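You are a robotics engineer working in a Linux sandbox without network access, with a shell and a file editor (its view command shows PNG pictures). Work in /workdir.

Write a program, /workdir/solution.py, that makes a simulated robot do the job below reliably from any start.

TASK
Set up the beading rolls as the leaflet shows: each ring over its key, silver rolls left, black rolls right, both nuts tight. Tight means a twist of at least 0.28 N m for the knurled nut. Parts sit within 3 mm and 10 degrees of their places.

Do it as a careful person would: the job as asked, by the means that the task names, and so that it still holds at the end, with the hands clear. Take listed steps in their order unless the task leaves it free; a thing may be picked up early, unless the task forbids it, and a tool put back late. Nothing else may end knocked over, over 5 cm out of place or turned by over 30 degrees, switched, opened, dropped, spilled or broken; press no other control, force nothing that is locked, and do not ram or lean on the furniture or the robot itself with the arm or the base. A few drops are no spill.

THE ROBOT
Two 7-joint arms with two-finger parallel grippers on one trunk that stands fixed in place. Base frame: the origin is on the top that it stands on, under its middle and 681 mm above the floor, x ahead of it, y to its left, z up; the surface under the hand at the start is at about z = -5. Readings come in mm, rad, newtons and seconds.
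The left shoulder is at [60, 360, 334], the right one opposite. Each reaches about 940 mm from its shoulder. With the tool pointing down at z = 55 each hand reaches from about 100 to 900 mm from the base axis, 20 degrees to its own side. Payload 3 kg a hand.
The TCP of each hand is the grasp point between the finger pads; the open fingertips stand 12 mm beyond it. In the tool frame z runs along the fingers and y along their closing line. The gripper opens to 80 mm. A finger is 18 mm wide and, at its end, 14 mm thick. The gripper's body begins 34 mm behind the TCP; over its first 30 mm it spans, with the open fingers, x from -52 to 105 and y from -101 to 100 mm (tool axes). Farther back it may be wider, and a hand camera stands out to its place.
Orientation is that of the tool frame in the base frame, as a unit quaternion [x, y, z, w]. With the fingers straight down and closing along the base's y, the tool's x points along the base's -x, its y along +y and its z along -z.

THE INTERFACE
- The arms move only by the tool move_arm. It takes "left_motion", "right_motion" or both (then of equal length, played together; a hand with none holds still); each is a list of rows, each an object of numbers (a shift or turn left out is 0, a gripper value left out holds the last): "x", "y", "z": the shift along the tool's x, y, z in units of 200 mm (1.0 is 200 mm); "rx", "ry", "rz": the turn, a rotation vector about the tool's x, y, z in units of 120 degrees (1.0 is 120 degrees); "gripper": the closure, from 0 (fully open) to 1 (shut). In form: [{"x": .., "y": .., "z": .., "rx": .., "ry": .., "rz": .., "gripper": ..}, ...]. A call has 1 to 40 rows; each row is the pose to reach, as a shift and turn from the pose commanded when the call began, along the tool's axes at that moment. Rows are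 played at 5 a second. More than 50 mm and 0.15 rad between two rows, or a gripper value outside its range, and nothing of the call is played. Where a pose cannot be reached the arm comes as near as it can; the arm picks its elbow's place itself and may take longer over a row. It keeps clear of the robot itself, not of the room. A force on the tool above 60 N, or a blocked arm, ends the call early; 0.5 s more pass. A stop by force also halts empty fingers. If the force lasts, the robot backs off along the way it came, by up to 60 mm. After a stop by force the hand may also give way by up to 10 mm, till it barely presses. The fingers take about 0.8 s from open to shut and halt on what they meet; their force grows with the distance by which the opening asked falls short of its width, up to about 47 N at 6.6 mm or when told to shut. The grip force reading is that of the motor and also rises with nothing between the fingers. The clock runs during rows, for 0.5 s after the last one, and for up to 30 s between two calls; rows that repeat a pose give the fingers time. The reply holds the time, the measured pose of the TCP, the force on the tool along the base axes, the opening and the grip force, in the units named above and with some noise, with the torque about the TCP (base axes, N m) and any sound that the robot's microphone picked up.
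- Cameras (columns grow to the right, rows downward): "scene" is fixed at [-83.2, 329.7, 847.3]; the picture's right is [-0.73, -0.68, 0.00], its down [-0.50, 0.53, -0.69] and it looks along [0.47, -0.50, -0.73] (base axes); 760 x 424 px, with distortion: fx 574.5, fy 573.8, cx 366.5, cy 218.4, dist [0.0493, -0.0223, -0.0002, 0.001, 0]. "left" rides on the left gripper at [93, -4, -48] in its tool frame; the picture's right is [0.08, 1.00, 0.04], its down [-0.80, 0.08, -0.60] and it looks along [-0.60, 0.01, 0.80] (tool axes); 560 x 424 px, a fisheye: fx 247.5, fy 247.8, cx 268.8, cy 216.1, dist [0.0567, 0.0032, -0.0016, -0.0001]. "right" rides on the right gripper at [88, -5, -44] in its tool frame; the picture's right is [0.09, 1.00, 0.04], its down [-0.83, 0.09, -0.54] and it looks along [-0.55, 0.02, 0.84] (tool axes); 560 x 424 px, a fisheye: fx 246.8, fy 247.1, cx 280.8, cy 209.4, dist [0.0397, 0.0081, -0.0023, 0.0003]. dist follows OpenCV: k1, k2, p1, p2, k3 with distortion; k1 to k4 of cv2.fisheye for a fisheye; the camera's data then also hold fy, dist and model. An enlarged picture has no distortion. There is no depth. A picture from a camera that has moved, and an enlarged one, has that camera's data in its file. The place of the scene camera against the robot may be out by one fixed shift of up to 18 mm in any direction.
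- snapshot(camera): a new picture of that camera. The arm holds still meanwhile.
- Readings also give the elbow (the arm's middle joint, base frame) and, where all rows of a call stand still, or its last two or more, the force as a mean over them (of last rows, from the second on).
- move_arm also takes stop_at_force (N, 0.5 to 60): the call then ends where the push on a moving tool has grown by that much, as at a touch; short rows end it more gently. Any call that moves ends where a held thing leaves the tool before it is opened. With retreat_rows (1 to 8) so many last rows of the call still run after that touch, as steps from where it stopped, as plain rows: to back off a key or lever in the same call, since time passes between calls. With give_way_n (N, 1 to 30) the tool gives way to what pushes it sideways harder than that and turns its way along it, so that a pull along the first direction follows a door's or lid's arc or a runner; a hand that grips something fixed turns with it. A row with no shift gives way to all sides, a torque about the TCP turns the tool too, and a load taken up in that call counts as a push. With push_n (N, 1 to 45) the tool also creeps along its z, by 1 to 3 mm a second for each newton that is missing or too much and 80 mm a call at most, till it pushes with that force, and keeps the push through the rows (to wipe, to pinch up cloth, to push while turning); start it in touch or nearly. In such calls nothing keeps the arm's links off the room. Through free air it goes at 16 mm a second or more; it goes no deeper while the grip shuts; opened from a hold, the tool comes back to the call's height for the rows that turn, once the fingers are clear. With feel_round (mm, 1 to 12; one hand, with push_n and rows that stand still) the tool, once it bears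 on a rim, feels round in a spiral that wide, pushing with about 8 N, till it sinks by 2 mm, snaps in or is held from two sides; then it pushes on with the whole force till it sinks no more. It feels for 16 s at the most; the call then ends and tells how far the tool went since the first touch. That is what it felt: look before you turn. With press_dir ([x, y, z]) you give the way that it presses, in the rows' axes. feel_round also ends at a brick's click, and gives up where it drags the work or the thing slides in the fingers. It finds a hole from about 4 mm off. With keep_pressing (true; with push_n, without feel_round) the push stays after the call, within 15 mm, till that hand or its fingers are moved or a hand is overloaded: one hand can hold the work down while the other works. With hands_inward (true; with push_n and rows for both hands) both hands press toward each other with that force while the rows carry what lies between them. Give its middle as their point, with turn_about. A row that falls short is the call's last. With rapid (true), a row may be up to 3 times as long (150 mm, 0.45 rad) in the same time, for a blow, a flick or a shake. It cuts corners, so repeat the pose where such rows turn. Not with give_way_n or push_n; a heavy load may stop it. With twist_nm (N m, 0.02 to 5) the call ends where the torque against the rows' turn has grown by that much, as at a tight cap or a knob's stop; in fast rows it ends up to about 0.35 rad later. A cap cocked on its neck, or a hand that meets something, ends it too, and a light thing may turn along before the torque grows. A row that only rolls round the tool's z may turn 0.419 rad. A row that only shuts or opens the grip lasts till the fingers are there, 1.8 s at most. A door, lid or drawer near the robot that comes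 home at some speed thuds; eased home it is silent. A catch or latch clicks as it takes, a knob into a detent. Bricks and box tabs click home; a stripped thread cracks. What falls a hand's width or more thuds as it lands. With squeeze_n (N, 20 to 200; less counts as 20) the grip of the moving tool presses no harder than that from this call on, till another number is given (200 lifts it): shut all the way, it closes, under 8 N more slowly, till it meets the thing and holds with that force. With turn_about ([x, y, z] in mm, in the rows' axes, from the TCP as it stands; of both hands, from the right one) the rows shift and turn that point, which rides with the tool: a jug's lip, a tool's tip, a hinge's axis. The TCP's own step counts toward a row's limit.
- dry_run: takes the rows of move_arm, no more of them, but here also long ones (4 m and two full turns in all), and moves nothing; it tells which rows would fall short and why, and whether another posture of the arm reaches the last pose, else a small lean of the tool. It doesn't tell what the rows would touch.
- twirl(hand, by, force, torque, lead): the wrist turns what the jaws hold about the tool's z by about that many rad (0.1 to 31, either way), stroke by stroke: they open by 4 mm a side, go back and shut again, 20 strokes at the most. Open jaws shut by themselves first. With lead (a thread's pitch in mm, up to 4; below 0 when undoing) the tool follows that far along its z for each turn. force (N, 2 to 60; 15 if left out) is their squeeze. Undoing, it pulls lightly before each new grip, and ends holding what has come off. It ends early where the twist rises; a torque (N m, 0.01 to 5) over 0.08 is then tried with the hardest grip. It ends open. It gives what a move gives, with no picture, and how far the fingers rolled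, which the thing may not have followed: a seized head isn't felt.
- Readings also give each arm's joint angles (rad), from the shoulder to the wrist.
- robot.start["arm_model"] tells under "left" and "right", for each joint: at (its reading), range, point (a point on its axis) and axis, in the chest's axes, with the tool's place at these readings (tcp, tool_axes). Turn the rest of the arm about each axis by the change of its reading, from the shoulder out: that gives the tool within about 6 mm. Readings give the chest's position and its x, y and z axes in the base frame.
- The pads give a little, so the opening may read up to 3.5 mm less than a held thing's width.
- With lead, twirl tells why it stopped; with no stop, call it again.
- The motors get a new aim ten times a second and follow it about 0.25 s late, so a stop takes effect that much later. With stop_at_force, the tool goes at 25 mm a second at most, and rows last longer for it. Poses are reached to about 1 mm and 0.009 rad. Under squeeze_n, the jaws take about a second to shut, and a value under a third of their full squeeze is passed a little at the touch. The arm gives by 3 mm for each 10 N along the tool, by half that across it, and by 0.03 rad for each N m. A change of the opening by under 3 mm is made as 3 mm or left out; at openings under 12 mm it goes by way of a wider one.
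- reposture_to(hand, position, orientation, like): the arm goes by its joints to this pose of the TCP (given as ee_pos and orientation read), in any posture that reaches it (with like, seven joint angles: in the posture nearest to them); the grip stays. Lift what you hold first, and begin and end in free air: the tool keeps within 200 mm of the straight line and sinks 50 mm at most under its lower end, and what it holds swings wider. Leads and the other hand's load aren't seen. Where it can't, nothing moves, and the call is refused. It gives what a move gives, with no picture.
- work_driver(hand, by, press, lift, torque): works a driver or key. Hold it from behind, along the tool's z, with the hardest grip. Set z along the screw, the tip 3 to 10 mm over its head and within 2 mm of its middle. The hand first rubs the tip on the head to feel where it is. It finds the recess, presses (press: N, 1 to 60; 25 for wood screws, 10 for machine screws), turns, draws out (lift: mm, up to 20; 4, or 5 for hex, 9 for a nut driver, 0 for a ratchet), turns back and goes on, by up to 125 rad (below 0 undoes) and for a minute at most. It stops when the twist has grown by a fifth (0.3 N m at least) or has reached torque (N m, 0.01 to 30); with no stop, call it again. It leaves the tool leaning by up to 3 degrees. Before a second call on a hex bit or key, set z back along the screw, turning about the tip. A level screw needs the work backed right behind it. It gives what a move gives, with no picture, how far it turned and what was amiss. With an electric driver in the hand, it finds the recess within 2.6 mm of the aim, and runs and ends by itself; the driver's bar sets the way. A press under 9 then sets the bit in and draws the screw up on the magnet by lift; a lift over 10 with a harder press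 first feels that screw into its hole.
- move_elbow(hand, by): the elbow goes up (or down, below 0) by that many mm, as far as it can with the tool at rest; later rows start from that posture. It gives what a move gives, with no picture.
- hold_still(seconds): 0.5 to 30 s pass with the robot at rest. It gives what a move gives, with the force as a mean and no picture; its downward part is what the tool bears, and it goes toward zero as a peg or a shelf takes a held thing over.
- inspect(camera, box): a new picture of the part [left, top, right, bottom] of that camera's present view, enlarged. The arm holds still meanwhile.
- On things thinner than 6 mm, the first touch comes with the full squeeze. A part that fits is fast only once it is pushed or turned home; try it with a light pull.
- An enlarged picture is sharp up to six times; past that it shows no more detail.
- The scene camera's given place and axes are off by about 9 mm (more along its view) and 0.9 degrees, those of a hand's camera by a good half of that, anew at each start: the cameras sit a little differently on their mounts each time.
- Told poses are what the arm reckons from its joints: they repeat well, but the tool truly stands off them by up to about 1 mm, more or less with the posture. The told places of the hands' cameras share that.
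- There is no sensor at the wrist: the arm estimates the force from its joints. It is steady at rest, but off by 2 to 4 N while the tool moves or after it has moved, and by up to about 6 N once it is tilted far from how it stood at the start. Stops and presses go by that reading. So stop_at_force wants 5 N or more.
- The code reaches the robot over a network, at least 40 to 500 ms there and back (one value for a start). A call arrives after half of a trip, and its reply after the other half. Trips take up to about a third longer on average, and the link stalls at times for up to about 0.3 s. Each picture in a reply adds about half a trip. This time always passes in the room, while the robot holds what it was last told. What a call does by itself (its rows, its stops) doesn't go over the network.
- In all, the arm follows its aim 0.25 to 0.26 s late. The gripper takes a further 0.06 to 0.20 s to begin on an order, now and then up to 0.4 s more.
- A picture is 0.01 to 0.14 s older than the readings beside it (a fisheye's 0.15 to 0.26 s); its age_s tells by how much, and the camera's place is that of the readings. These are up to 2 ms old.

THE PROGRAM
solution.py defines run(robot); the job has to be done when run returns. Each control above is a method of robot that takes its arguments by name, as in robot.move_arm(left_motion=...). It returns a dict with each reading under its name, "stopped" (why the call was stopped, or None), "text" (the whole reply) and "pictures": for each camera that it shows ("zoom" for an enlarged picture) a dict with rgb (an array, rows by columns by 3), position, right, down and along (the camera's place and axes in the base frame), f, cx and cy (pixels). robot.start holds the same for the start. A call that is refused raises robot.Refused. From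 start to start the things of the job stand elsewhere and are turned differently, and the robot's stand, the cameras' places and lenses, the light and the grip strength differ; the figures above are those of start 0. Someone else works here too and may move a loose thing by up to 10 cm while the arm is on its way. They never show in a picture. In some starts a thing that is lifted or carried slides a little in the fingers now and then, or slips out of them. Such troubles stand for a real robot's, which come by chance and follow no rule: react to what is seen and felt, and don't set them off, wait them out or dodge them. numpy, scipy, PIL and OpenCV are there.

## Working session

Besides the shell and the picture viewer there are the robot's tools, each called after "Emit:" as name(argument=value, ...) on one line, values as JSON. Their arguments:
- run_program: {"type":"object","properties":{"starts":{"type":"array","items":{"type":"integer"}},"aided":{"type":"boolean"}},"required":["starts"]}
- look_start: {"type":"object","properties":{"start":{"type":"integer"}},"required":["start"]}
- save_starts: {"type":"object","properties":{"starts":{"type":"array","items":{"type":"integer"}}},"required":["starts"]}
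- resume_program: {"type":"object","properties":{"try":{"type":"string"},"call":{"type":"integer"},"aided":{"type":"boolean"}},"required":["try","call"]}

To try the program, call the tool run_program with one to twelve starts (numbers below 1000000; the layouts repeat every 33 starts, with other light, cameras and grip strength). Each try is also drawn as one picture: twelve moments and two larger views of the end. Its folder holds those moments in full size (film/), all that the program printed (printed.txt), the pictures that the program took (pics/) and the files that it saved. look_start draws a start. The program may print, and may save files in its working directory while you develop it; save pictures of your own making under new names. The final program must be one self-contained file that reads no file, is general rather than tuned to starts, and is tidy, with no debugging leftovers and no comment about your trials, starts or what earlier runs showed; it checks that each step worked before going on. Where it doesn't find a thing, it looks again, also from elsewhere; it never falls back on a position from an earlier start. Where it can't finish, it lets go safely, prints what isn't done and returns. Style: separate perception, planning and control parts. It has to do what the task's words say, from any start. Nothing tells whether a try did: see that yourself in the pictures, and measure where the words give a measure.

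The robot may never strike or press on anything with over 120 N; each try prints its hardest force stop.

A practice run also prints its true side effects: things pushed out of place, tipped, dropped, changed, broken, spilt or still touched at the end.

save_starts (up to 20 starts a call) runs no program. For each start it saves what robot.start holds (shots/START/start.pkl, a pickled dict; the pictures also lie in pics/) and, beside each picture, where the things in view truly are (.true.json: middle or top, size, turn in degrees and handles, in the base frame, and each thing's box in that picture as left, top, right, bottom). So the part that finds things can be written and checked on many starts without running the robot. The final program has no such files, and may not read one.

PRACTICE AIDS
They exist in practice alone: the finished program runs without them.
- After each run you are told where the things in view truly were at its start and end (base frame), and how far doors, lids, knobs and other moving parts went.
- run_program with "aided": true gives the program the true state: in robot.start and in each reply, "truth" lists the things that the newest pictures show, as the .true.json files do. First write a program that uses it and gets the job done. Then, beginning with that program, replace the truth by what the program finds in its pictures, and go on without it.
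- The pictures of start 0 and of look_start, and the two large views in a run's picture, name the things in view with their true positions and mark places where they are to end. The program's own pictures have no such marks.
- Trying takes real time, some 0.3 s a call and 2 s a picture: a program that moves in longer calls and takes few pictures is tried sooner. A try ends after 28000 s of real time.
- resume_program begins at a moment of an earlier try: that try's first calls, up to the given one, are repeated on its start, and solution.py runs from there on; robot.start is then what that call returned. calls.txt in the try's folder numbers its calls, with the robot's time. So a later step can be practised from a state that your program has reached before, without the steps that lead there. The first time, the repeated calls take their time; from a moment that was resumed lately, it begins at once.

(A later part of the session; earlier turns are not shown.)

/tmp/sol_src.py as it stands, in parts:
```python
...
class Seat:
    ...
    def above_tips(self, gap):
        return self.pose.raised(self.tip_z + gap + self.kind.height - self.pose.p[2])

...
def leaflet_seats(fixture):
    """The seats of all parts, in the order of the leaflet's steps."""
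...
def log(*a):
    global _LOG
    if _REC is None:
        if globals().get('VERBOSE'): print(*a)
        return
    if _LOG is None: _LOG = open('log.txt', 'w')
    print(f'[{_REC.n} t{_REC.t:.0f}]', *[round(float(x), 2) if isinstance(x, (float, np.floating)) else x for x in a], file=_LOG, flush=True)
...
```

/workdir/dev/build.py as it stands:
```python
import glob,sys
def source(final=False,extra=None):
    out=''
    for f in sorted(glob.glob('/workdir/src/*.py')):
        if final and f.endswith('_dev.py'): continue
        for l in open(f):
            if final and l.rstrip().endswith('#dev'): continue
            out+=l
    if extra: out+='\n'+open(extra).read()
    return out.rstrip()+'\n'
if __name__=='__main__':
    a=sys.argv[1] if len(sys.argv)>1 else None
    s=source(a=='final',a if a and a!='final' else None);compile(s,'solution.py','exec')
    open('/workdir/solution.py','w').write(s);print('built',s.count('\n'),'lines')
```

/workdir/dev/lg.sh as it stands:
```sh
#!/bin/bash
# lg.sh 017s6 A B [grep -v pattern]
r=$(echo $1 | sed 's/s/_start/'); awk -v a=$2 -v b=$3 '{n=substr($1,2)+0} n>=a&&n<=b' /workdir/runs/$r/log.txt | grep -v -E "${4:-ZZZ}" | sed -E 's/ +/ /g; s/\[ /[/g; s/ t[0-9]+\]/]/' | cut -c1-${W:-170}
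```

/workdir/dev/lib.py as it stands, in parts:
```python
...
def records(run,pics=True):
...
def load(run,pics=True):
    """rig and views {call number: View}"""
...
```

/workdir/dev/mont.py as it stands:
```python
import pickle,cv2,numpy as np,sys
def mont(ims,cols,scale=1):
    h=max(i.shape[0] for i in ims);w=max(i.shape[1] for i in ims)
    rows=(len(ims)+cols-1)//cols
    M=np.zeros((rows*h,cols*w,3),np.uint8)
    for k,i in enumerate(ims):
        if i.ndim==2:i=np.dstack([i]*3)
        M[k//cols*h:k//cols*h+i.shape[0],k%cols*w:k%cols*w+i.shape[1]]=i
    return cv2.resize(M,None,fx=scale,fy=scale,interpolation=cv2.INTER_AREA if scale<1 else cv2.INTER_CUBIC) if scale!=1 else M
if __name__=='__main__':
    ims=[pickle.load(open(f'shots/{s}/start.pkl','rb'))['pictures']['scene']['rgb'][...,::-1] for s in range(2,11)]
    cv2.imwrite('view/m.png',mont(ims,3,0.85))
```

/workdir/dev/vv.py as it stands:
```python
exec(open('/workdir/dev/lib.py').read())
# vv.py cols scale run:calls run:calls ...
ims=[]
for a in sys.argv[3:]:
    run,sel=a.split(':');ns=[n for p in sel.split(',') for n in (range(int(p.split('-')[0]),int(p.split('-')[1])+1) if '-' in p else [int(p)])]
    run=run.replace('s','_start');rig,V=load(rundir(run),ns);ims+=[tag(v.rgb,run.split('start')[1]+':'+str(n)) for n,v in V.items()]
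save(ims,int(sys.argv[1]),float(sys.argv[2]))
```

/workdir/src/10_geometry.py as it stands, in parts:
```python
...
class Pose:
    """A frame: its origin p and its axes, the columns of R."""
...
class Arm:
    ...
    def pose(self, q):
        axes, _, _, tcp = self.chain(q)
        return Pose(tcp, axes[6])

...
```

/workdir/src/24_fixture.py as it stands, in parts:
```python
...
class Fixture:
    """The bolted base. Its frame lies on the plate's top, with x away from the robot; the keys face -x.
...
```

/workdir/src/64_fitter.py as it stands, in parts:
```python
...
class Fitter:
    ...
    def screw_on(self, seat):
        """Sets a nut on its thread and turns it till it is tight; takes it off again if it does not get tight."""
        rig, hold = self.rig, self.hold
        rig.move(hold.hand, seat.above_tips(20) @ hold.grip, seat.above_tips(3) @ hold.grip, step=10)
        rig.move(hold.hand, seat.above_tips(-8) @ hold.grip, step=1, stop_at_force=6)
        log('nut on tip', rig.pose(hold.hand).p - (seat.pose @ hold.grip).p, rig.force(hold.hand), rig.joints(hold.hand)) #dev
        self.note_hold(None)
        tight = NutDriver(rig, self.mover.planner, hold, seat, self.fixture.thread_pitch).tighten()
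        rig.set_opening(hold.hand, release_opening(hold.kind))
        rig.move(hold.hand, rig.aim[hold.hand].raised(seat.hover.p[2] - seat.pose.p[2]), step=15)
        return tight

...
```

```bash
cd /workdir && W=230 dev/lg.sh 025s18 240 293 | head -50
```

```text
[241] slide [-0.24 0.58 0.12] [-1.3 0.4 -2.9]
[242] slide [-0.04 0.58 -0.02] [-0.5 -0.2 -4.2]
[246] SEATED left twin ridged roll [0.04 -0.02 0.54] q 0.72
[246] === SEAT right twin grooved roll cpu 34.29
[246] approach right [187.07 -353.48 27.24] cost 4.75 [-0.39 -0.06 0.35 2.98 0.12 1.09 0.01]
[249] way right 41 [[350, -24, 226], [435, 9, 268], [281, -444, 365], [187, -353, 97]] off 0.01 [-1.21 -0.15 1.23 2.98 0.26 1.12 -0.11]
[252] measure twin grooved roll [0.12 -0.81 0.3 ] dz 0.3 dyaw 0.28 q 0.67
[254] grasp -1.55
[255] approach right [380. -500. 27.24] cost 1.38 [-0.07 0.3 -0.09 2.43 -0.52 1.2 -0.3 ]
[257] way right 10 [[187, -354, 97], [187, -354, 97], [380, -500, 97], [380, -500, 97]] off 0.02 [-1.09 0.49 0.9 2.39 -0.83 1.44 -0.05]
[259] held [-0.46 -0.22 4.14] [1.23 -29.12 -0.82] q 0.75
[260] move_arm {'stopped': 'stopped in row 14 (right hand): the force on the tool changed by as much as was asked'}
[261] TROUBLE Trouble('something stands where it was to be set down')
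[261] approach right [197.48 -140.15 28.85] cost 5.74 [0.87 0.46 0.81 2.88 -1.49 1.7 0.1 ]
[261] BLOCKED <run_path>.Blocked: the right arm found no way
[261] TROUBLE Blocked('no arm gets there')
[261] approach right [197.48 -140.15 28.85] cost 6.89 [0.21 1.22 1.15 2.91 -1.9 2.52 0. ]
[261] BLOCKED <run_path>.Blocked: the right arm found no way
[261] TROUBLE Blocked('no arm gets there')
[261] approach right [197.48 -140.15 28.85] cost 7.1 [-0.4 -0.46 2.31 2.92 -1.16 1.04 -0.04]
[261] BLOCKED <run_path>.Blocked: the right arm found no way
[261] TROUBLE Blocked('no arm gets there')
[261] approach right [197.48 -140.15 28.85] cost 7.23 [2.74 0.46 -0.83 2.92 -1.16 1.04 -0.04]
[261] BLOCKED <run_path>.Blocked: the right arm found no way
[261] TROUBLE Blocked('no arm gets there')
[261] approach right [197.48 -140.15 28.85] cost 7.92 [-2.27 -0.46 -2.33 2.88 -1.49 1.7 0.1 ]
[261] BLOCKED <run_path>.Blocked: the right arm found no way
[261] TROUBLE Blocked('no arm gets there')
[261] approach right [197.48 -140.15 28.85] cost 10.27 [-2.78 -0.95 -2.01 2.89 -1.72 2.24 0.08]
[261] BLOCKED <run_path>.Blocked: the right arm found no way
[261] TROUBLE Blocked('no arm gets there')
[261] approach right [317.89 218.61 28.85] cost 3.39 [0.99 0.66 0.36 2.14 -2.3 1.28 -0.43]
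[263] way right 16 [[380, -500, 97], [380, -497, 166], [389, -440, 385], [391, -424, 440]] off 0.01 [-1.05 -0.58 0.86 2.16 -0.07 1.82 -0.9 ]
[264] hop right 1 0.01 [0.96 -0.52 -0.03 2.55 -0.7 0.49 -2.19]
[266] way right 17 [[363, 25, 440], [361, 34, 440], [323, 198, 197], [318, 219, 99]] off 0.01 [0.9 0.68 0.45 2.15 -2.32 1.32 -0.46]
[268] held [-0.01 0.02 -0.02] [0.06 -0.11 -0.06] q 0.75
[269] move_arm {'stopped': 'stopped in row 14 (right hand): the force on the tool changed by as much as was asked'}
[270] TROUBLE Trouble('something stands where it was to be set down')
[270] approach right [458.85 -222.23 28.85] cost 3.64 [-0.31 0.37 0.23 2.71 2.01 1.28 0.04]
[272] way right 19 [[319, 217, 99], [319, 217, 156], [373, -14, 440], [375, -23, 440]] off 0.01 [1.01 -0.6 -0.14 2.56 -0.49 0.65 -2.45]
[273] REFUSED reposture_to it found no way there; nothing moved
[274] REFUSED reposture_to it found no way there; nothing moved
[276] hop right 2 0.02 [-0.25 -0.82 0.31 2.69 1.24 1.04 1.57]
[278] way right 16 [[446, -220, 440], [446, -220, 438], [459, -222, 111], [459, -222, 99]] off 0.02 [-0.26 0.36 0.18 2.72 2.02 1.28 0.04]
[280] held [-0.08 -0.05 0.02] [0.3 -0.54 -0.05] q 0.73
[281] move_arm {'stopped': 'stopped in row 15 (right hand): the force on the tool changed by as much as was asked'}
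[282] TROUBLE Trouble('something stands where it was to be set down')
[282] approach right [381.39 -282.09 28.9 ] cost 2.97 [-0.34 0.51 0.1 2.37 0.79 1.54 0.23]
[284] way right 20 [[456, -224, 99], [410, -259, 129], [381, -282, 129], [381, -282, 99]] off 0.01 [-0.31 0.51 0.07 2.37 0.8 1.55 0.22]
[286] held [0.01 -0. -0.02] [0.3 0.01 -0.09] q 0.87
```

```bash
cd /workdir && python3 dev/vv.py 3 0.5 025s18:252,259,268 && cat dev/lib.py && python3 - <<'X'
exec(open('/workdir/dev/lib.py').read())
for n,name,kw,r in records('025_start18'):
    if 252<=n<=262 or 286<=n:
        if 'right_ee_pos' in r:
            R=Rotation.from_quat(r['right_orientation']).as_matrix()
            print(n,name,r['right_ee_pos'],R[:,2].round(2),R[:,0].round(2),r['right_ft_force'],r['right_wrist_torque'],r['right_gripper_width'],(r['stopped'] or '')[:40])
X
```

```text
import sys,glob,pickle,json,os
sys.path.insert(0,'/workdir/dev')
from build import source
from mont import mont
open('/tmp/sol_src.py','w').write(source())
exec(compile(source(),'/tmp/sol_src.py','exec'))
def records(run,pics=True):
    if not os.path.isdir(str(run)): run=sorted(glob.glob(f'/workdir/runs/{run}*'))[-1]
    f=open(run+'/rec.pkl','rb')
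    while True:
        try: n,name,kw,r=pickle.load(f)
        except Exception: return
        if pics is True or n==0 or (pics and n in pics):
            for p in r.get('pictures',{}).values(): p['rgb']=cv2.imdecode(p['rgb'],1)
        yield n,name,kw,r
class _R: pass
def load(run,pics=True):
    """rig and views {call number: View}"""
    views={}
    for n,name,kw,r in records(run,pics):
        if name=='start': R=_R();R.start=r;rig=Rig(R)
        elif name=='inspect' and 'refused' not in r and kw['camera']!='scene' and (pics is True or n in pics):
            v=View(r['pictures']['zoom'],rig.cameras[kw['camera']],rig.opening(kw['camera']));v.hand=kw['camera'];v.n=n;v.truth=r.get('truth');v.q={h:rig.joints(h) for h in HANDS};views[n]=v
        else: rig.readings.update(r)
    return rig,views
def truth(s):
    T={}
    for ss in (s%33,s%33+33):
      for f in glob.glob(f'/workdir/shots/{ss}/pics/000_*.true.json'):
        for t in json.load(open(f))['things']: T[(t['name'],tuple(t['centre']))]=t
    return list(T.values())
def save(ims,cols=3,scale=1,name='m'):
    cv2.imwrite(f'/workdir/view/{name}.png',mont([np.ascontiguousarray(i[...,::-1]) if i.ndim==3 else i for i in ims],cols,scale))
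def tag(im,t):
    im=im.copy();cv2.putText(im,str(t),(3,18),0,.7,(255,255,0),2);return im
def dots(im,px,c=(255,0,0),r=1):
    for u in np.reshape(px,(-1,2)):
        if np.abs(u).max()<3000: cv2.circle(im,(int(round(u[0]*16)),int(round(u[1]*16))),int(r*16),c,-1,cv2.LINE_AA,4)
    return im
def calibrated(run):
    rig,V=load(run);V=list(V.values());pal=Palette(V[:9])
    if not os.path.exists(run+'/cal.pkl'):
        F=find_plate(V[:9],pal);F=calibrate(F,[v for v in V[:-2] if seen_in(v,F.pose.p)],pal)
        pickle.dump((F.pose.p,F.pose.R,F.scale,F.stretch,{h:(c.correction.p,c.correction.R) for h,c in rig.cameras.items()}),open(run+'/cal.pkl','wb'))
    p,R,s,k,C=pickle.load(open(run+'/cal.pkl','rb'))
    for h in C: rig.cameras[h].correction=Pose(*C[h]);rig.cameras[h].doubt=1.5
    for v in V: v.open=None
    return rig,V,pal,Fixture(Pose(p,R),s,k)
def roommap(room,T=(),z=3):
    H=room.heights[::-1,::-1];im=cv2.applyColorMap(np.clip(H*255/320,0,255).astype(np.uint8),cv2.COLORMAP_TURBO)[...,::-1].copy();im[H<0]=235
    im=cv2.resize(im,None,fx=z,fy=z,interpolation=0)
    px=lambda P:((np.array(H.shape)-.5-(np.array(P)[...,:2]-room.LOW[:2])/room.CELL)*z)[...,::-1]
    for t in T:
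        c=np.array([(1,1),(1,-1),(-1,-1),(-1,1)])*np.array(t['size'][:2])/2@rot_z(t['yaw']*DEG)[:2,:2].T+t['centre'][:2]
        cv2.polylines(im,[px(c).round().astype(np.int32)],True,(0,0,0),1)
    for n,o in room.walls: d=np.cross(n,UP);cv2.line(im,*[tuple(px(n*o+k*d).astype(int).tolist()) for k in(-1500,1500)],(255,0,255),1)
    return im
def rundir(run): return run if os.path.isdir(str(run)) else sorted(glob.glob(f'/workdir/runs/{run}'+('' if 'start' in run else '*')))[-1]
def world(run):
    """rig, views, scout, grip planner as they were after the survey (parts from the log)"""
    import re
    run=rundir(run);rig,V=load(run);L=open(run+'/log.txt').read();n=int(re.search(r'\[(\d+) t\d+\] survey done',L)[1]);S=[v for k,v in V.items() if k<=n];pal=Palette(S[:8])
    p,R,s,k,C=pickle.load(open(run+'/cal.pkl','rb'))
    for h in C: rig.cameras[h].correction=Pose(*C[h]);rig.cameras[h].doubt=1.5
    F=Fixture(Pose(p,R),s,k);room=Room([a.shoulder for a in rig.arms.values()]);pl=Planner(rig.arms,room,rig.joints);sc=Scout(Mover(rig,pl),room);sc.fixture=F;sc.palette=pal;room.add_fixture(F)
    K={k.name:k.sized(F) for k in KINDS};sc.K=K;sc.S=S
    for m in re.finditer(r'\[%d t\d+\] stock ([a-z ]+) \[(.*?)\] (\S+) .*True'%n,L): room.loose.append(Part(K[m[1]],Pose([float(x) for x in m[2].split()],rot_z(float(m[3])*DEG))))
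    sc.map_room(S)
    return rig,V,sc,GripPlanner(pl)
def calls(run,a,b):
    for n,name,kw,r in records(rundir(run),False):
        if a<=n<=b:
            h=kw.get('hand') or kw.get('camera') or ('left' if 'left_motion' in kw else 'right')
            print(n,name[:7],h,np.array(kw['like']) if 'like' in kw else '',np.round(kw['position']) if 'like' in kw else '','->',np.array(r.get(h+'_joint angles',[])),np.round(r.get(h+'_ee_pos',[])),r.get('refused') or (r.get('stopped') or '')[:90])
def job_at(run,n=None):
    """a Job restored from the last checkpoint at or before call n, with the readings of call n"""
    import gzip,re
    run=rundir(run);N=sorted(int(re.search(r'state(\d+)',f)[1]) for f in glob.glob(run+'/state*.gz'));n=n or N[-1]
    for k,name,kw,r in records(run,False):
        if k==0: R=_R();R.start=r;job=Job(R)
        elif k<=n and name not in('inspect','dry_run'): job.rig.readings.update(r)
    restore(job,pickle.load(gzip.open(run+f'/state{max(x for x in N if x<=n)}.gz')))
    for h in HANDS: job.rig.aim[h]=job.rig.pose(h);job.mover.planner.resting[h]=job.mover.planner.body_balls(h,PARKED)
    return job
253 move_arm [187.8, -354.2, 27.3] [-0.76  0.13 -0.64] [-0.63  0.1   0.77] [-1.3, -0.4, 0.5] [-0.3, -0.45, 0.03] 72.2 
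254 move_arm [187.8, -354.2, 27.3] [-0.76  0.13 -0.64] [-0.63  0.1   0.77] [-3.7, -1.8, 0.5] [-0.19, -0.58, -0.01] 59.6 
255 move_arm [187.4, -353.6, 97.3] [-0.75  0.12 -0.65] [-0.64  0.1   0.76] [0.6, -1.3, -5.2] [-0.13, -0.56, -0.26] 59.6 
257 move_arm [380.0, -500.2, 97.3] [-0.66 -0.38 -0.64] [-0.56 -0.32  0.76] [-3.7, 0.8, -3.6] [-0.19, -0.57, 0.41] 59.6 
258 hold_still [379.9, -500.0, 97.4] [-0.66 -0.38 -0.64] [-0.56 -0.32  0.76] [-3.6, 0.9, -3.5] [-0.19, -0.58, 0.4] 59.6 
260 move_arm [381.7, -498.7, 42.0] [-0.86 -0.47 -0.2 ] [-0.17 -0.09  0.98] [-2.1, -0.1, -3.2] [-0.05, -0.76, 0.34] 59.6 stopped in row 14 (right hand): the forc
261 move_arm [380.1, -500.0, 97.3] [-0.67 -0.39 -0.64] [-0.56 -0.31  0.77] [-0.9, -1.6, -5.3] [0.05, -0.27, 0.09] 59.6 
287 move_arm [381.4, -281.8, 43.5] [-0.46  0.87 -0.18] [-0.08  0.16  0.98] [-2.0, 3.4, -3.7] [-0.49, -0.3, -0.21] 59.6 stopped in row 14 (right hand): the forc
288 move_arm [380.6, -282.9, 98.4] [-0.47  0.87 -0.18] [-0.08  0.16  0.98] [-0.9, 1.9, -4.9] [-0.25, 0.0, -0.09] 59.6 
289 move_arm [381.1, -282.3, 43.0] [-0.46  0.87 -0.18] [-0.08  0.16  0.98] [-1.5, 0.6, -4.4] [-0.38, -0.11, -0.09] 59.6 stopped in row 3 (right hand): the force
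290 move_arm [381.0, -282.2, 43.0] [-0.46  0.87 -0.18] [-0.08  0.16  0.98] [-1.8, -0.3, 0.9] [-0.41, -0.11, -0.17] 68.6 
291 move_arm [380.7, -282.4, 113.3] [-0.46  0.87 -0.18] [-0.08  0.16  0.98] [-1.5, 0.2, 0.8] [-0.47, -0.19, -0.23] 68.6 
293 move_arm [405.5, -240.4, 440.3] [-0.23  0.43 -0.87] [-0.41  0.77  0.49] [-0.8, 0.8, 1.2] [-0.48, -0.21, -0.11] 68.6 
```

View /workdir/view/m.png

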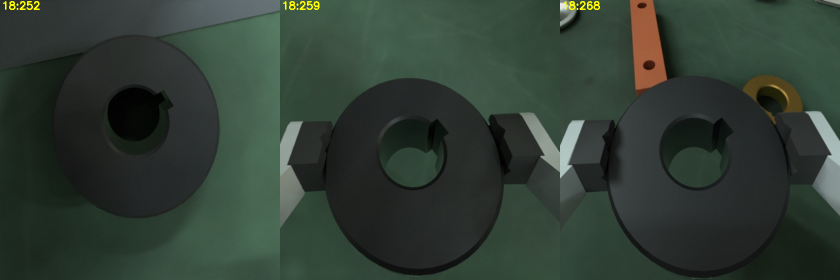

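```bash
cd /workdir && for d in runs/02[35]_start*; do grep -A2 "nut on tip" $d/log.txt | grep -v "^--" | sed -E 's/ +/ /g; s/\[ /[/g; s/ t[0-9]+\]/]/' | paste - - - | sed -E "s/^/${d: -2} /; s/'//g; s/twirl//g; s/nut on tip//; s/fingers rolled//" | cut -c1-200; done; python3 - <<'X'
exec(open('/workdir/dev/lib.py').read())
for n,name,kw,r in records('025_start17',False):
    if n in(368,369,392,393,394): print(n,name,r['t'],r['right_ee_pos'],r['right_ft_force'],r['text'][:420].replace('\n',' ') if n>392 else '')
X
ls runs/025_start17 runs/025_start17/film | head -50 | tr '\n' ' '
```

```text
11 [371]  [0.51 -0.04 11.68] [6.5 2. -5.8] [0.2 -0.22 0.41 2.73 0.16 0.61 -1.35]	[372]  {: 19.373, strokes: 7}	[372]  [0.21 1.36 10.98] [1.5 0.7 0.9] [-0.43 0.12 0.13] 55.4
11 [395]  [0.45 0.15 12.35] [0.1 0.7 2.8] [0.56 0.57 0.56 1.75 -0.37 0.93 0.84]	[396]  {: 20.246, strokes: 7}	[396]  [0.95 0.45 6.15] [-2.6 -0.3 0.4] [0.1 -0.31 -0.05] 55.4
12 [373]  [0.5 -0.37 12.21] [-0.7 2.2 2.8] [0.42 0.07 0.56 2.42 -0.06 0.66 -1.83]	[374]  {: 17.104, strokes: 6}	[374]  [0.3 -0.37 6.21] [1.5 1.8 2.6] [-0.12 0.25 -0.05] 55.4
12 [394]  [-0.08 0.19 14.59] [0.1 1.6 1.6] [0.17 0.35 0.9 2.19 -0.39 0.77 -1.53]	[395]  {: 17.802, strokes: 7}	[395]  [0.42 -0.51 10.79] [0.2 1.6 2.4] [-0.05 0.13 0.06] 56.8
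13 [389]  [0.17 -0.08 15.42] [-7. -6. 3.] [1.03 -0.24 0.08 2.73 0.04 0.66 -0.92]	[390]  {: 18.5, strokes: 7}	[390]  [-0.53 0.42 9.12] [-0.4 -0.8 0.7] [0.07 0.07 0.13] 58.0
13 [414]  [0.29 -0.11 13.88] [0.9 -2.1 1.5] [1.1 -0. 0.12 2.46 0. 0.69 -3.24]	[415]  {: 15.708, strokes: 6}	[415]  [-0.11 0.49 8.18] [4. 1.1 1.1] [-0.01 0.17 0.04] 60.3
t4 [398]  [0.05 -0.04 13.44] [-0.7 2. 1.1] [0.3 0.13 0.76 2.4 -0.14 0.66 -2.06]	[399]  {: 17.453, strokes: 7}	[399]  [0.45 0.26 8.94] [-0.8 -0.2 1.2] [0. -0.07 -0.07] 54.0
t4 [419]  [-0.14 0.31 13.52] [-1.5 6. 4.8] [0.28 0.38 0.84 2.15 -0.41 0.77 -1.48]	[420]  {: 17.802, strokes: 7}	[420]  [-0.94 0.01 7.72] [0. 0.9 -0.6] [0.03 -0.06 0.13] 55.1
t5 [405]  [0.31 0.31 10.32] [-0.3 2. 1.7] [0.51 0.04 0.46 2.49 -0.03 0.62 -0.9 ]	[406]  {: 17.977, strokes: 7}	[406]  [0.61 -0.29 4.92] [-0.7 -1.4 0.7] [0.02 0.01 0.1 ] 52.3
t5 [426]  [0.08 0.68 10.31] [-3.8 1.6 -0.5] [0.05 0.33 0.99 2.27 -0.41 0.72 -0.22]	[427]  {: 19.199, strokes: 7}	[427]  [-0.12 0.08 4.41] [-0.7 -1.2 1.8] [-0.05 -0.07 0.07] 53.8
t7 [365]  [0.11 -0.02 14.12] [1. -0.7 -0.9] [0.67 0.17 0.46 2.3 -0.11 0.69 -0.57]	[366]  {: 17.977, strokes: 7}	[366]  [0.01 -0.62 7.62] [-0.2 -0.3 0.6] [-0.04 -0.07 -0.04] 56.8
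t7 [427]  [0.51 0.53 8.59] [0.5 -1.8 -0.3] [0.75 -0.19 0.2 2.74 0.07 0.58 -0.48]	[428]  {: 18.675, strokes: 7}	[428]  [1.41 -4.17 2.29] [-0.6 -1.9 1.7] [0.14 0.03 0.01] 55.6
t9 [406]  [0.28 -0.36 14.21] [0.6 0.2 0.9] [0.3 -0.35 0.66 2.8 0.36 0.65 -1.29]	[407]  {: 17.977, strokes: 7}	[407]  [0.18 0.94 9.01] [1.2 0.6 0.8] [0.07 -0.05 -0.05] 58.4
t9 [431]  [-0.19 -0.06 14.01] [0.4 0. 1.2] [-1.08 0.19 2.05 2.6 -0.28 0.65 -0.11]	[432]  {: 19.373, strokes: 7}	[432]  [0.21 -0.96 6.41] [-0.6 2.1 -0.6] [-0.11 -0.04 0.06] 59.4
14 [374]  [0.07 -0.16 14.06] [-0.7 -2. 0. ] [0.31 -0.05 0.6 2.5 0.03 0.68 -0.44]	[375]  {: 18.5, strokes: 7}	[375]  [-0.13 0.84 6.86] [0.7 -0.3 -1.6] [-0.07 0.09 0.25] 57.5
14 [398]  [0.04 0.34 13.84] [-2.1 -1.8 0.2] [0.41 -0.22 0.37 2.69 0.13 0.66 -0.97]	[399]  {: 19.024, strokes: 7}	[399]  [-0.16 0.74 8.24] [-0.5 -0.7 -0.3] [-0.06 -0.3 -0.05] 58.0
15 [395]  [-0.27 0.34 12.15] [1. -1.5 0.9] [0.65 0.18 0.41 2.29 -0.11 0.68 0.61]	[396]  {: 20.246, strokes: 7}	[396]  [0.83 0.54 5.15] [1. 1.7 -0.7] [-0.02 0.01 -0.14] 53.7
15 [416]  [0.2 0.09 12.04] [0. 2. 0.7] [0.43 0.44 0.71 2.02 -0.38 0.82 -1.44]	[417]  {: 17.977, strokes: 7}	[417]  [-0.2 -0.01 6.74] [1.4 2.1 -1.3] [-0.29 0.13 -0.06] 54.6
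16 [399]  [-0.81 -0.2 11.76] [-0.6 -1. -2.4] [-1.17 0.54 1.96 2.76 -0.76 0.76 1.13]	[400]  {: 20.42, strokes: 7}	[400]  [-0.31 -0.7 4.66] [-0.4 0.8 -2.1] [-0.13 -0.04 0.06] 54.3
17 [369]  [-0.31 -0.17 10.52] [-0.3 -1.4 1.3] [0.7 0.1 0.32 2.45 -0.06 0.59 -0.16]	[370]  {: 17.628, strokes: 7}	[370]  [-0.81 -0.07 4.82] [0.8 -0.3 -1. ] [0.08 -0.1 0.09] 54.5
17 [393]  [0.34 -0.33 13.27] [-0.8 0.3 0.4] [1.13 -0.07 -0.18 2.65 -0.04 0.56 0.35]	[394]  {stopped: the grip shut on nothing, heard: thud, : 1.047, strokes: 1}	[394]  [0.74 -0.73 9.97] [-0.1 0. 1.3] 
19 [392]  [0.56 -0.1 9.85] [0.2 -0.4 2.5] [-1.47 0.28 2.26 2.74 -0.37 0.61 0.59]	[393]  {: 20.071, strokes: 7}	[393]  [0.66 0.1 5.45] [0.3 -0.8 0.1] [0.2 0.29 0.38] 51.8
19 [438]  [0.08 -0.53 10.8 ] [-0.7 -2.2 -0.9] [-0.07 -0.06 1.03 2.57 0.1 0.59 -0.79]	[439]  {: 18.151, strokes: 7}	[439]  [0.48 0.47 4. ] [-1.3 0.7 1.3] [-0.1 0.26 0.31] 51.8
20 [394]  [0.17 0.18 11.54] [0.2 1. 0.8] [0.17 0.26 0.87 2.36 -0.32 0.64 -1.88]	[395]  {: 19.548, strokes: 7}	[395]  [0.17 0.28 5.84] [0.7 3.2 2.2] [-0.31 -0.03 0.15] 53.3
20 [418]  [-0.09 0.12 11.31] [-0.1 0.9 -0.1] [-0.03 -0.07 1.02 2.65 0.13 0.52 -0.49]	[419]  {: 18.5, strokes: 7}	[419]  [-0.39 1.32 6.51] [2.1 1.2 0.7] [-0.42 -0.01 0.05] 54.0
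368 move_arm 759.1 [308.6, 56.5, 168.6] [0.5, 0.0, 0.0] 
369 move_arm 761.8 [308.3, 56.5, 162.0] [-0.3, -1.4, 1.3] 
392 move_arm 988.9 [304.6, -16.6, 169.8] [-0.7, -0.1, -0.4] 
393 move_arm 991.5 [304.4, -16.8, 165.8] [-0.8, 0.3, 0.4] t: 991.5 left_ee_pos: [396.4, 359.9, 768.9] left_orientation: [-0.001, 0.976, -0.001, 0.218] left_ft_force: [-0.2, 0.4, 2.2] left_wrist_torque: [-0.04, 0.04, 0.08] left_gripper_width: 47.5 left_finger_force: 0.0 left_joint angles: [0.0, -0.597, 0.0, 1.597, 0.0, 1.703, 0.002] left_elbow: [-49.9, 360.1, 641.9] right_ee_pos: [304.4, -16.8, 165.8] right_orientation: [-0.312, 0.95, -0.004, 0.0] right_ft_force: [-0.8, 0.3,
394 twirl 1016.0 [304.8, -17.2, 162.5] [-0.1, 0.0, 1.3] t: 1016.0 left_ee_pos: [396.4, 359.9, 769.0] left_orientation: [-0.001, 0.976, -0.001, 0.218] left_ft_force: [-0.1, 0.4, 2.3] left_mean force: [-0.07, 0.39, 2.19] left_wrist_torque: [-0.03, 0.05, 0.07] left_gripper_width: 47.5 left_finger_force: 0.0 left_joint angles: [0.0, -0.597, 0.0, 1.597, 0.0, 1.703, 0.002] left_elbow: [-49.9, 360.1, 641.9] right_ee_pos: [304.8, -17.2, 162.5] right_orientation: [0.978, -0.208, 0
runs/025_start17: cal.pkl calls.txt film film.png log.txt pics printed.txt rec.pkl solution.py state113.gz state135.gz state157.gz state176.gz state198.gz state221.gz state243.gz state283.gz state307.gz state330.gz state355.gz state376.gz state93.gz  runs/025_start17/film: 00_0s.png 01_39s.png 02_90s.png 03_129s.png 04_195s.png 05_311s.png 06_433s.png 07_666s.png 08_831s.png 09_1016s.png 10_1252s.png 11_1451s.png 
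```

```bash
cd /workdir && grep -n "SHAFT_TOP\|TIP_RADIUS\|thread_pitch\|PIN_TOP" src/24_fixture.py | head; sed -n 1,110p src/26_parts.py; python3 - <<'X'
exec(open('/workdir/dev/lib.py').read())
import re
for d in sorted(glob.glob('runs/02[35]_start*')):
    p,R,s,k,C=pickle.load(open(d+'/cal.pkl','rb'));F=Fixture(Pose(p,R),s,k);S=leaflet_seats(F)[-2]
    o=S.above_tips(0).p[2]-S.pose.p[2]
    print(d[-7:],round(s,2),round(k,2),[round(float(m.split()[2])-o,1) for m in re.findall(r'nut on tip \[(.*?)\]',open(d+'/log.txt').read())],end=' | ')
X
```

```text
21:    SHAFT_RADIUS, THREAD_RADIUS, TIP_RADIUS, PIN_TIP_RADIUS = 10.0, 6.0, 5.0, 2.9
22:    PIN_TOP, SHOULDER, SHAFT_TOP = 18.3, 108.0, 145.0
33:    def thread_pitch(self):
41:        posts = [(self.SHAFT_X, self.SHOULDER + 3, self.SHAFT_RADIUS + 2), (self.SHAFT_X, self.SHAFT_TOP, self.THREAD_RADIUS),
42:                 (self.PIN_X, self.PIN_TOP, 4)]
55:        for x, z in ((self.PIN_X, self.PIN_TOP), (self.SHAFT_X, self.SHOULDER), (self.SHAFT_X, self.SHAFT_TOP)):
62:        radius = (self.PIN_TIP_RADIUS, self.SHAFT_RADIUS, self.TIP_RADIUS)[(index - 4) // 2]
72:            axis = segment(self.shaft(side, 0), self.shaft(side, self.SHAFT_TOP), 30)
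# ======================================================================================
# Perception: the loose parts
# ======================================================================================

@dataclass(frozen=True)
class Kind:
    """What a part looks like. Its flat top face reaches from `bore` to `face`, with a chamfer beyond both.

    Round parts have one bore; bars have two, `half_span` from their middle.
    """
    name: str
    colour: str
    height: float
    radius: float
    face: float
    bore: float
    chamfer: float = 0.0
    keyway: tuple = None
    half_length: float = 0.0
    half_span: float = 0.0

    def sized(self, fixture):
        s = fixture.scale
        return Kind(self.name, self.colour, self.height * fixture.stretch, self.radius * s, self.face * s,
                    self.bore * s, self.chamfer * s, self.keyway and (self.keyway[0] * s, self.keyway[1] * s),
                    self.half_length * s, self.half_span * s)

    @property
    def is_bar(self):
        return self.half_length > 0

    @property
    def family(self):
        """Kinds that differ in their height alone share a family."""
        return self.name.split()[1]

    @property
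    def from_afar(self):
        """The kind as it shows where the two edges of a chamfer blur into one."""
        return replace(self, face=self.face + 0.6 * self.chamfer, bore=self.bore - 0.7 * self.chamfer, chamfer=0.0)

    def hull(self, margin):
        """Points round the part, this far outside it."""
        rim = replace(self, face=self.radius + margin, half_length=self.half_length and self.half_length + margin)
        top = rim.rim_outline(24)[:, 0]
        return np.concatenate([top, top - self.height * UP])

    def rim_outline(self, count):
        """The outer edge of the top face. A part's frame lies on that face, x toward the keyway or along the bar."""
        if not self.is_bar:
            return arc_outline(self.face, 0, full_turn(count))
        corners = np.array([(1, 1, 0), (-1, 1, 0), (-1, -1, 0), (1, -1, 0)]) * [self.half_length, self.face, 0]
        return np.concatenate([line_outline(corners[i - 1], corners[i], count // (3 if i % 2 else 6))
                               for i in range(4)])

    def bore_outline(self, count):
        if self.is_bar:
            return np.concatenate([arc_outline(self.bore, 0, full_turn(count // 2), (end * self.half_span, 0))
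                                   for end in (1, -1)])
        gap = 0.4 if self.keyway else np.pi / count
        return arc_outline(self.bore, 0, np.linspace(gap, 2 * np.pi - gap, count))

    def face_outline(self, count):
        return np.concatenate([self.rim_outline(count), self.bore_outline(count)])

    def chamfer_outline(self, eye, count):
        """The lower edges of the chamfers, as far as they are turned toward `eye`."""
        angles = np.arctan2(eye[1], eye[0]) + np.linspace(-1.3, 1.3, count if self.keyway else 0)
        return np.concatenate([arc_outline(self.face + self.chamfer, -self.chamfer, angles),
                               arc_outline(self.bore - self.chamfer, -self.chamfer, angles + np.pi)])

    def keyway_outline(self, count):
        depth, half = self.keyway
        mouth = np.sqrt(self.bore ** 2 - half ** 2)
        corners = [(mouth, half, 0), (depth, half, 0), (depth, -half, 0), (mouth, -half, 0)]
        return np.concatenate([line_outline(a, b, count // 3, 0.2) for a, b in zip(corners, corners[1:])])


KEYED = (11.15, 1.0, (13.3, 3.0))
LONG_SPACER = Kind("long spacer", "grey", 26, 18.0, 17.0, *KEYED)
SHORT_SPACER = Kind("short spacer", "grey", 16, 18.0, 17.0, *KEYED)
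TRIPLE_RIDGED = Kind("triple ridged roll", "grey", 26, 26.0, 24.0, *KEYED)
TWIN_RIDGED = Kind("twin ridged roll", "grey", 30, 26.5, 24.0, *KEYED)
TRIPLE_GROOVED = Kind("triple grooved roll", "grey", 26, 27.5, 26.5, *KEYED)
TWIN_GROOVED = Kind("twin grooved roll", "grey", 30, 27.5, 26.5, *KEYED)
BUSH = Kind("brass bush", "brass", 16, 20.0, 19.0, *KEYED)
NUT = Kind("knurled nut", "red", 18, 18.0, 17.0, 6.9, 0.8)
BRIDGE = Kind("steady bridge", "blue", 16, 16.0, 15.95, 6.55, half_length=57.85, half_span=36.0)
GUIDE = Kind("rim guide", "orange", 30, 11.0, 11.0, 4.5, half_length=55.0, half_span=36.0)
KINDS = (LONG_SPACER, SHORT_SPACER, TRIPLE_RIDGED, TWIN_RIDGED, TRIPLE_GROOVED, TWIN_GROOVED, BUSH, NUT, BRIDGE, GUIDE)


@dataclass(eq=False)
class Part:
    kind: Kind
    pose: Pose
    quality: float = 0.0
    measured: bool = False
    set_down: bool = False

    @property
    def solid(self):
        kind, pose = self.kind, self.pose
        if kind.is_bar:
            return Solid(pose.p[:2], pose.p[2], 0, (kind.half_length, kind.radius), pose.yaw)
        return Solid(pose.p[:2], pose.p[2], kind.radius)


def offsets(**ranges):
    """All combinations of the given values of x, y, z, rx, ry and rz, as rows of six."""
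start10 0.9 0.88 [] | start11 1.02 1.08 [np.float64(-4.5), np.float64(-3.9)] | start12 1.03 1.09 [np.float64(-4.1), np.float64(-1.8)] | start13 1.1 1.15 [np.float64(-1.9), np.float64(-3.4)] | _start4 1.0 1.04 [np.float64(-2.1), np.float64(-2.1)] | _start5 0.99 1.01 [np.float64(-4.9), np.float64(-4.9)] | _start7 1.02 1.02 [np.float64(-1.2), np.float64(-6.7)] | _start9 1.1 1.05 [np.float64(-1.6), np.float64(-1.8)] | start14 1.08 1.12 [np.float64(-2.8), np.float64(-3.0)] | start15 1.0 1.01 [np.float64(-3.0), np.float64(-3.1)] | start16 1.01 1.01 [np.float64(-3.3)] | start17 1.02 0.96 [np.float64(-3.9), np.float64(-1.2)] | start18 1.11 1.02 [] | start19 0.95 1.04 [np.float64(-5.7), np.float64(-4.7)] | start20 0.99 0.89 [np.float64(-1.7), np.float64(-2.0)] | start24 1.04 1.04 [] | 
```

```bash
cd /workdir && sed -n 110,270p src/26_parts.py; cat src/28_closeup.py
```

```text
    """All combinations of the given values of x, y, z, rx, ry and rz, as rows of six."""
    values = [np.atleast_1d(ranges.get(name, 0.0)) for name in ("x", "y", "z", "rx", "ry", "rz")]
    return np.stack(np.meshgrid(*values, indexing="ij"), -1).reshape(-1, 6)


def about(reach, step):
    return np.arange(-np.ceil(reach / step), np.ceil(reach / step) + 1) * step


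def nudged(pose, change, axes):
    return Pose(pose.p + axes @ change[:3], from_rotvec(axes @ change[3:]) @ pose.R)


def likely_poses(outline, pose, edge_sets, changes, axes=np.eye(3)):
    """Out of the poses nudged by `changes` along `axes`, distinct ones that lay an outline on edges, best first."""
    turned = from_rotvec(changes[:, 3:] @ axes.T) @ pose.R
    trials = np.einsum("nij,mkj->nmki", turned, outline)
    trials[:, :, 0] += (pose.p + changes[:, :3] @ axes.T)[:, None]
    scores = np.zeros(len(changes))
    for edges in edge_sets:
        pixels = edges.view.project(trials[:, :, 0])
        scores += (edges.support(trials) * edges.view.sample(open_pixels(edges.view), pixels)).mean(1)
    while scores.max() >= 0:
        best = scores.argmax()
        yield nudged(pose, changes[best], axes)
        scores[np.linalg.norm(pixels - pixels[best], axis=-1).mean(1) < 1.5 * edges.view.pixels_per_mm(pose.p)] = -1


def search_outline(*search):
    return next(likely_poses(*search))


def fit_pose(outline, pose, edge_sets, doubt, reaches, axes=np.eye(3)):
    """Refines a pose along those `axes` that have a doubt. Returns it with the outline's support in each view."""
    free = np.eye(6)[np.flatnonzero(doubt)]
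    change, borne = fit_outline(edge_sets, lambda c, _: placed(outline, nudged(pose, c @ free, axes)),
                                np.zeros(len(free)), free @ doubt, reaches)
    return nudged(pose, change @ free, axes), borne


def turn_to_keyway(kind, pose, edge_sets):
    """The ring's pose turned to where its face is broken by the keyway, and how clearly that place stands out."""
    turns = full_turn(180)
    depth, half = kind.keyway
    notch = np.array([(x, y, 0) for x in np.linspace(kind.bore + 0.9, depth - 0.5, 3) for y in about(0.7 * half, 0.35 * half)])
    notches = pose.apply(np.einsum("nij,mj->nmi", rot_z(turns), notch))
    outlines = placed(np.einsum("nij,mkj->nmki", rot_z(turns), kind.keyway_outline(12)), pose)
    score = np.zeros(len(turns))
    for edges in edge_sets:
        view = edges.view
        shade = np.log(view.sample(view.rgb, view.project(notches)).mean((1, 2)) + 12)
        usual = ndimage.median_filter(shade, 61, mode="wrap")
        evidence = np.clip(usual - shade, -0.1, 0.8) + 0.6 * edges.support(outlines).mean(1)
        score += evidence * seen_in(view, notches).all(1) * min(view.pixels_per_mm(pose.p), 3)
    best = score.argmax()
    rival = score[np.abs(wrap(turns - turns[best])) > 0.6].max()
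    return Pose(pose.p, pose.R @ rot_z(turns[best])), 1 - rival / max(score[best], 1e-6)


def plainness(kind, pose, edge_sets):
    """From 0 to 1: how free of circular edges a roll's wide face is, unlike that of a lid or a cup."""
    if kind.family not in ("ridged", "grooved"):
        return 1.0
    radii = kind.bore + (kind.face - kind.bore) * np.linspace(0.35, 0.7, 10)
    circles = placed(np.array([arc_outline(radius, 0, full_turn(32)) for radius in radii]), pose)
    return 1 - float(np.mean([edges.support(circles).mean(1).max() for edges in edge_sets]))


def locate(kind, pose, edge_sets, reach, rise=3.0):
    """Fits a part that stands upright within `reach` of a pose, its top within about `rise` of that height."""
    sharpness = max(edges.view.pixels_per_mm(pose.p) for edges in edge_sets)
    step = max(1.5 / sharpness, reach / 9)
    changes = offsets(x=about(reach, step), y=about(reach, step), rz=about(0.08, 0.02) if kind.is_bar else 0.0)
    pose = search_outline(kind.from_afar.face_outline(24), pose, edge_sets, changes)
    plain = kind.from_afar.face_outline(48)
    wide = max(2.5, 1.2 * sharpness)
    pose, borne = fit_pose(plain, pose, edge_sets, np.array([4, 4, rise, 0, 0, 0.1 * kind.is_bar]), (wide, 0.7 * wide, 2))
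    if kind.keyway:
        pose, _ = turn_to_keyway(kind, pose, edge_sets)
        pose, _ = fit_pose(kind.keyway_outline(15), pose, edge_sets, np.array([0, 0, 0, 0, 0, 0.1]), (2,))
    support = [np.sqrt(np.nan_to_num(b[:48], nan=0.2).mean() * np.nan_to_num(b[48:], nan=0.2).mean()) for b in borne]
    return Part(kind, pose, float(np.mean(sorted(support)[-2:])))


def bar_spots(kind, share, grid, pitch):
    labels, count = ndimage.label(ndimage.binary_fill_holes(share > 0.4))
    for label in range(1, count + 1):
        patch = grid[labels == label]
        if 0.45 < len(patch) * pitch ** 2 / (4 * kind.half_length * kind.radius) < 3:
            centre, sides, angle = cv2.minAreaRect(patch[:, :2].astype(np.float32))
            if max(sides) > 1.3 * kind.half_length:
                yield Pose((*centre, patch[0, 2]), rot_z(angle * DEG + (sides[0] < sides[1]) * np.pi / 2))


def ring_spots(kind, share, grid, pitch):
    kernels = [ring_kernel(a / pitch, b / pitch) for a, b in ((kind.bore, kind.face), (kind.radius + 3, kind.radius + 10))]
    score = cv2.filter2D(share, -1, kernels[0]) - cv2.filter2D(share, -1, kernels[1])
    peaks = (score == ndimage.maximum_filter(score, int(2 * kind.radius / pitch))) & (score > 0.22)
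    return [Pose(point) for point in grid[peaks]]


class PartFinder:
    """Finds the parts that stand on the bench in a set of views."""

    PITCH = 3.0

    def __init__(self, views, palette, fixture):
        self.views, self.palette, self.fixture = views, palette, fixture
        self.edges = {}

    def face_share(self, view, name, kind, pose):
        """The middle value of a colour image over the top face."""
        if kind.is_bar:
            face = segment((-0.6 * kind.half_span, 0, 0), (0.6 * kind.half_span, 0, 0), 16)
        else:
            face = circle((kind.bore + 2 * kind.face) / 3, 0, full_turn(16))
        return float(np.median(self.palette.share_at(view, name, pose.apply(face))))

    def mat_round(self, view, kind, pose):
        return float(self.palette.share_at(view, "mat", pose.apply(kind.hull(8)[:24])).mean())

    def clear_views(self, kind, pose):
        """The best few views that show the kind's colour at a pose, with mat round it."""
        views = [view for view in self.views if seen_in(view, pose.p, 0.8 * kind.face * view.pixels_per_mm(pose.p))
                 and self.face_share(view, kind.colour, kind, pose) > 0.4 and self.mat_round(view, kind, pose) > 0.3]
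        return sorted(views, key=lambda v: -v.pixels_per_mm(pose.p) * unit(v.pose.p - pose.p)[2] ** 3)[:5]

    def spots(self, kinds, x_range, y_range):
        """Each kind with the places where a patch of its colour and size shows at the height of its top."""
        for colour, height in dict.fromkeys((kind.colour, kind.height) for kind in kinds):
            grid = bench_grid(x_range, y_range, self.fixture.bench_z + height, self.PITCH)
            share = self.palette.mean_share(self.views, colour, grid)
            share *= self.fixture.plate.distance_in_plan(grid) > 4
            for kind in (k for k in kinds if (k.colour, k.height) == (colour, height)):
                for spot in (bar_spots if kind.is_bar else ring_spots)(kind, share, grid, self.PITCH):
                    yield kind, spot

    def examine(self, kind, spot):
        views = self.clear_views(kind, spot)
        if not views:
            return None
        edge_sets = [self.edges.get(view) or self.edges.setdefault(view, Edges(view)) for view in views]
        part = locate(kind, spot, edge_sets, 7)
        rise = part.pose.p[2] - spot.p[2]
        lightness = np.median([self.face_share(view, "lightness", kind, part.pose) for view in views])
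        part.info = (round(part.quality, 2), round(float(rise), 1), round(float(lightness), 2), len(views), round(plainness(kind, part.pose, edge_sets), 2)) #dev
        part.quality *= (1 - min((rise / 20) ** 2, 1)) * (0.5 + 0.5 * plainness(kind, part.pose, edge_sets))
        if kind.family in ("ridged", "grooved"):
            part.quality *= 1 - 0.5 * abs(ramp(lightness, 0.8, 1.15) - (kind.family == "ridged"))
        part.pose = part.pose.raised(-rise)
        return part

    def find(self, kinds, x_range, y_range):
        """All that looks like a part of these kinds within the ranges, the clearest first."""
        parts = filter(None, (self.examine(*spot) for spot in self.spots(kinds, x_range, y_range)))
        found = []
        for part in sorted(parts, key=lambda p: -p.quality):
            if part.quality > 0.35 and all(other.solid.distance_in_plan(part.pose.p) > 8 for other in found):
                found.append(part)
        return found


# ======================================================================================
# Perception: close-ups of a part on the bench, in the hand and in its seat
# ======================================================================================

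CLEAR_FIT = 0.3  # a close fit with less quality than this has not found the part


class CloseUp:
    """A near view, with its edges at three widths, in which parts are fitted to a fraction of a millimetre."""

    def __init__(self, view, point):
        self.view = view
        self.sharpness = view.pixels_per_mm(point)
        self.coarse, self.medium, self.fine = ([Edges(view, max(width * self.sharpness, least))]
                                               for width, least in ((0.5, 1.5), (0.25, 1.0), (0.17, 1.0)))
        self.reaches = np.maximum(np.array([0.7, 0.45, 0.3]) * self.sharpness, 2)
        ahead = unit(point - view.pose.p)
        across = unit(np.cross(view.pose.R[:, 1], ahead))
        self.sight_axes = np.array([across, np.cross(ahead, across), ahead]).T

    def outline(self, kind, pose, count=36):
        return np.concatenate([kind.face_outline(count), kind.chamfer_outline(pose.local(self.view.pose.p), count // 4)])

    def refine(self, kind, pose, doubt, axes=np.eye(3)):
        pose, (borne,) = fit_pose(self.outline(kind, pose, 72), pose, self.fine, np.array(doubt), self.reaches, axes)
        rim, bore = np.nan_to_num(borne[:144], nan=CLEAR_FIT).reshape(2, -1).mean(1)
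        return Part(kind, pose, float(np.sqrt(rim * bore)))

    @staticmethod
    def best_of(parts):
        return max(itertools.islice(parts, 4), key=lambda part: part.quality)

    def with_keyway(self, part):
        """The part turned to its keyway, if it has one."""
        if part.kind.keyway:
            notch = part.kind.keyway_outline(24)
            pose, clearness = turn_to_keyway(part.kind, part.pose, self.fine)
            pose = search_outline(notch, pose, self.fine, offsets(rz=about(8, 0.5) * DEG), pose.R)
            part.pose, _ = fit_pose(notch, pose, self.fine, np.array([0, 0, 0, 0, 0, 0.05]), self.reaches[-1:], pose.R)
            part.quality *= 0.4 + 0.6 * ramp(clearness, 0.05, 0.25)
            part.info = clearness #dev
        return part

    def standing(self, kind, guess, reach):
        """The part that stands upright within `reach` of a pose."""
        def polish(pose):
            changes = offsets(x=about(1.05, 0.35), y=about(1.05, 0.35), z=about(4, 2))
            pose = search_outline(outline, pose, self.medium, changes, self.sight_axes)
            if kind.is_bar:
                pose = search_outline(outline, pose, self.medium, offsets(y=about(2, 0.4), rz=about(0.06, 0.007)), pose.R)
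            return self.refine(kind, pose, (3, 3, 3, 0, 0, 0.05 * kind.is_bar))

        outline = self.outline(kind, guess)
        spread = offsets(x=about(reach, 1), y=about(reach, 1), z=about(5, 5))
        starts = likely_poses(outline, guess, self.coarse, spread, self.sight_axes)
        return self.with_keyway(self.best_of(map(polish, starts)))

    def held(self, kind, grip):
        """The part in the fingers, which may have slid and swung between them since it had this grip."""
        def polish(pose):
            changes = offsets(x=about(1, 0.5), y=about(0.8, 0.4), z=about(0.7, 0.35), ry=about(swing, swing / 2))
            pose = search_outline(outline, pose, self.medium, changes, tool.R)
            return self.refine(kind, pose @ grip.inverse(), (3, 1, 3, 0.02, 0.1, 0.02 * kind.is_bar), tool.R)

        tool, fits, swing = self.view.tool, [], 1.2 / max(kind.radius, kind.half_length)
        outline = placed(self.outline(kind, tool @ grip.inverse()), grip.inverse())
        for slide, tilt in ((2, swing), (2.6, 0.5), (8, 0.3)):
            spread = offsets(x=about(slide, 1.3), z=about(slide, 1) + slide // 3, ry=about(tilt, swing))
            starts = likely_poses(outline[::2], tool, self.coarse, spread, tool.R)
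            fits.append(self.with_keyway(self.best_of(map(polish, starts))))
            if fits[-1].quality > 1.5 * CLEAR_FIT:
                break
        return self.best_of(fits)

    def seated(self, kind, seat_pose):
        """The part that sits on its shaft or pins, at about the height of its seat."""
        outline = self.outline(kind, seat_pose)
        spread = offsets(x=about(1.2, 0.6), y=about(1.2, 0.6), z=about(8, 0.7) + 4)
        return self.best_of(self.refine(kind, pose, (0.5, 0.5, 3, 0, 0, 0.01 * kind.is_bar))
                            for pose in likely_poses(outline, seat_pose, self.medium, spread))

    def tip_shift(self, centre, radius):
        """How far the flat tip of a shaft or pin shows beside where it was thought, if it shows clearly."""
        outline, pose = arc_outline(radius, 0, full_turn(40)), Pose(centre)
        pose = search_outline(outline, pose, self.medium, offsets(x=about(2.7, 0.3), y=about(2.7, 0.3)))
        pose, (borne,) = fit_pose(outline, pose, self.fine, np.array([1, 1, 0, 0, 0, 0]), self.reaches[1:])
        log('tip', pose.p - centre, np.nan_to_num(borne).mean()) #dev
        shift, along_view = pose.p - centre, unit(self.sight_axes[:, 2] * [1, 1, 0])
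        return (shift - 0.5 * along_view * (shift @ along_view)) * (np.nan_to_num(borne).mean() > 0.65)
```

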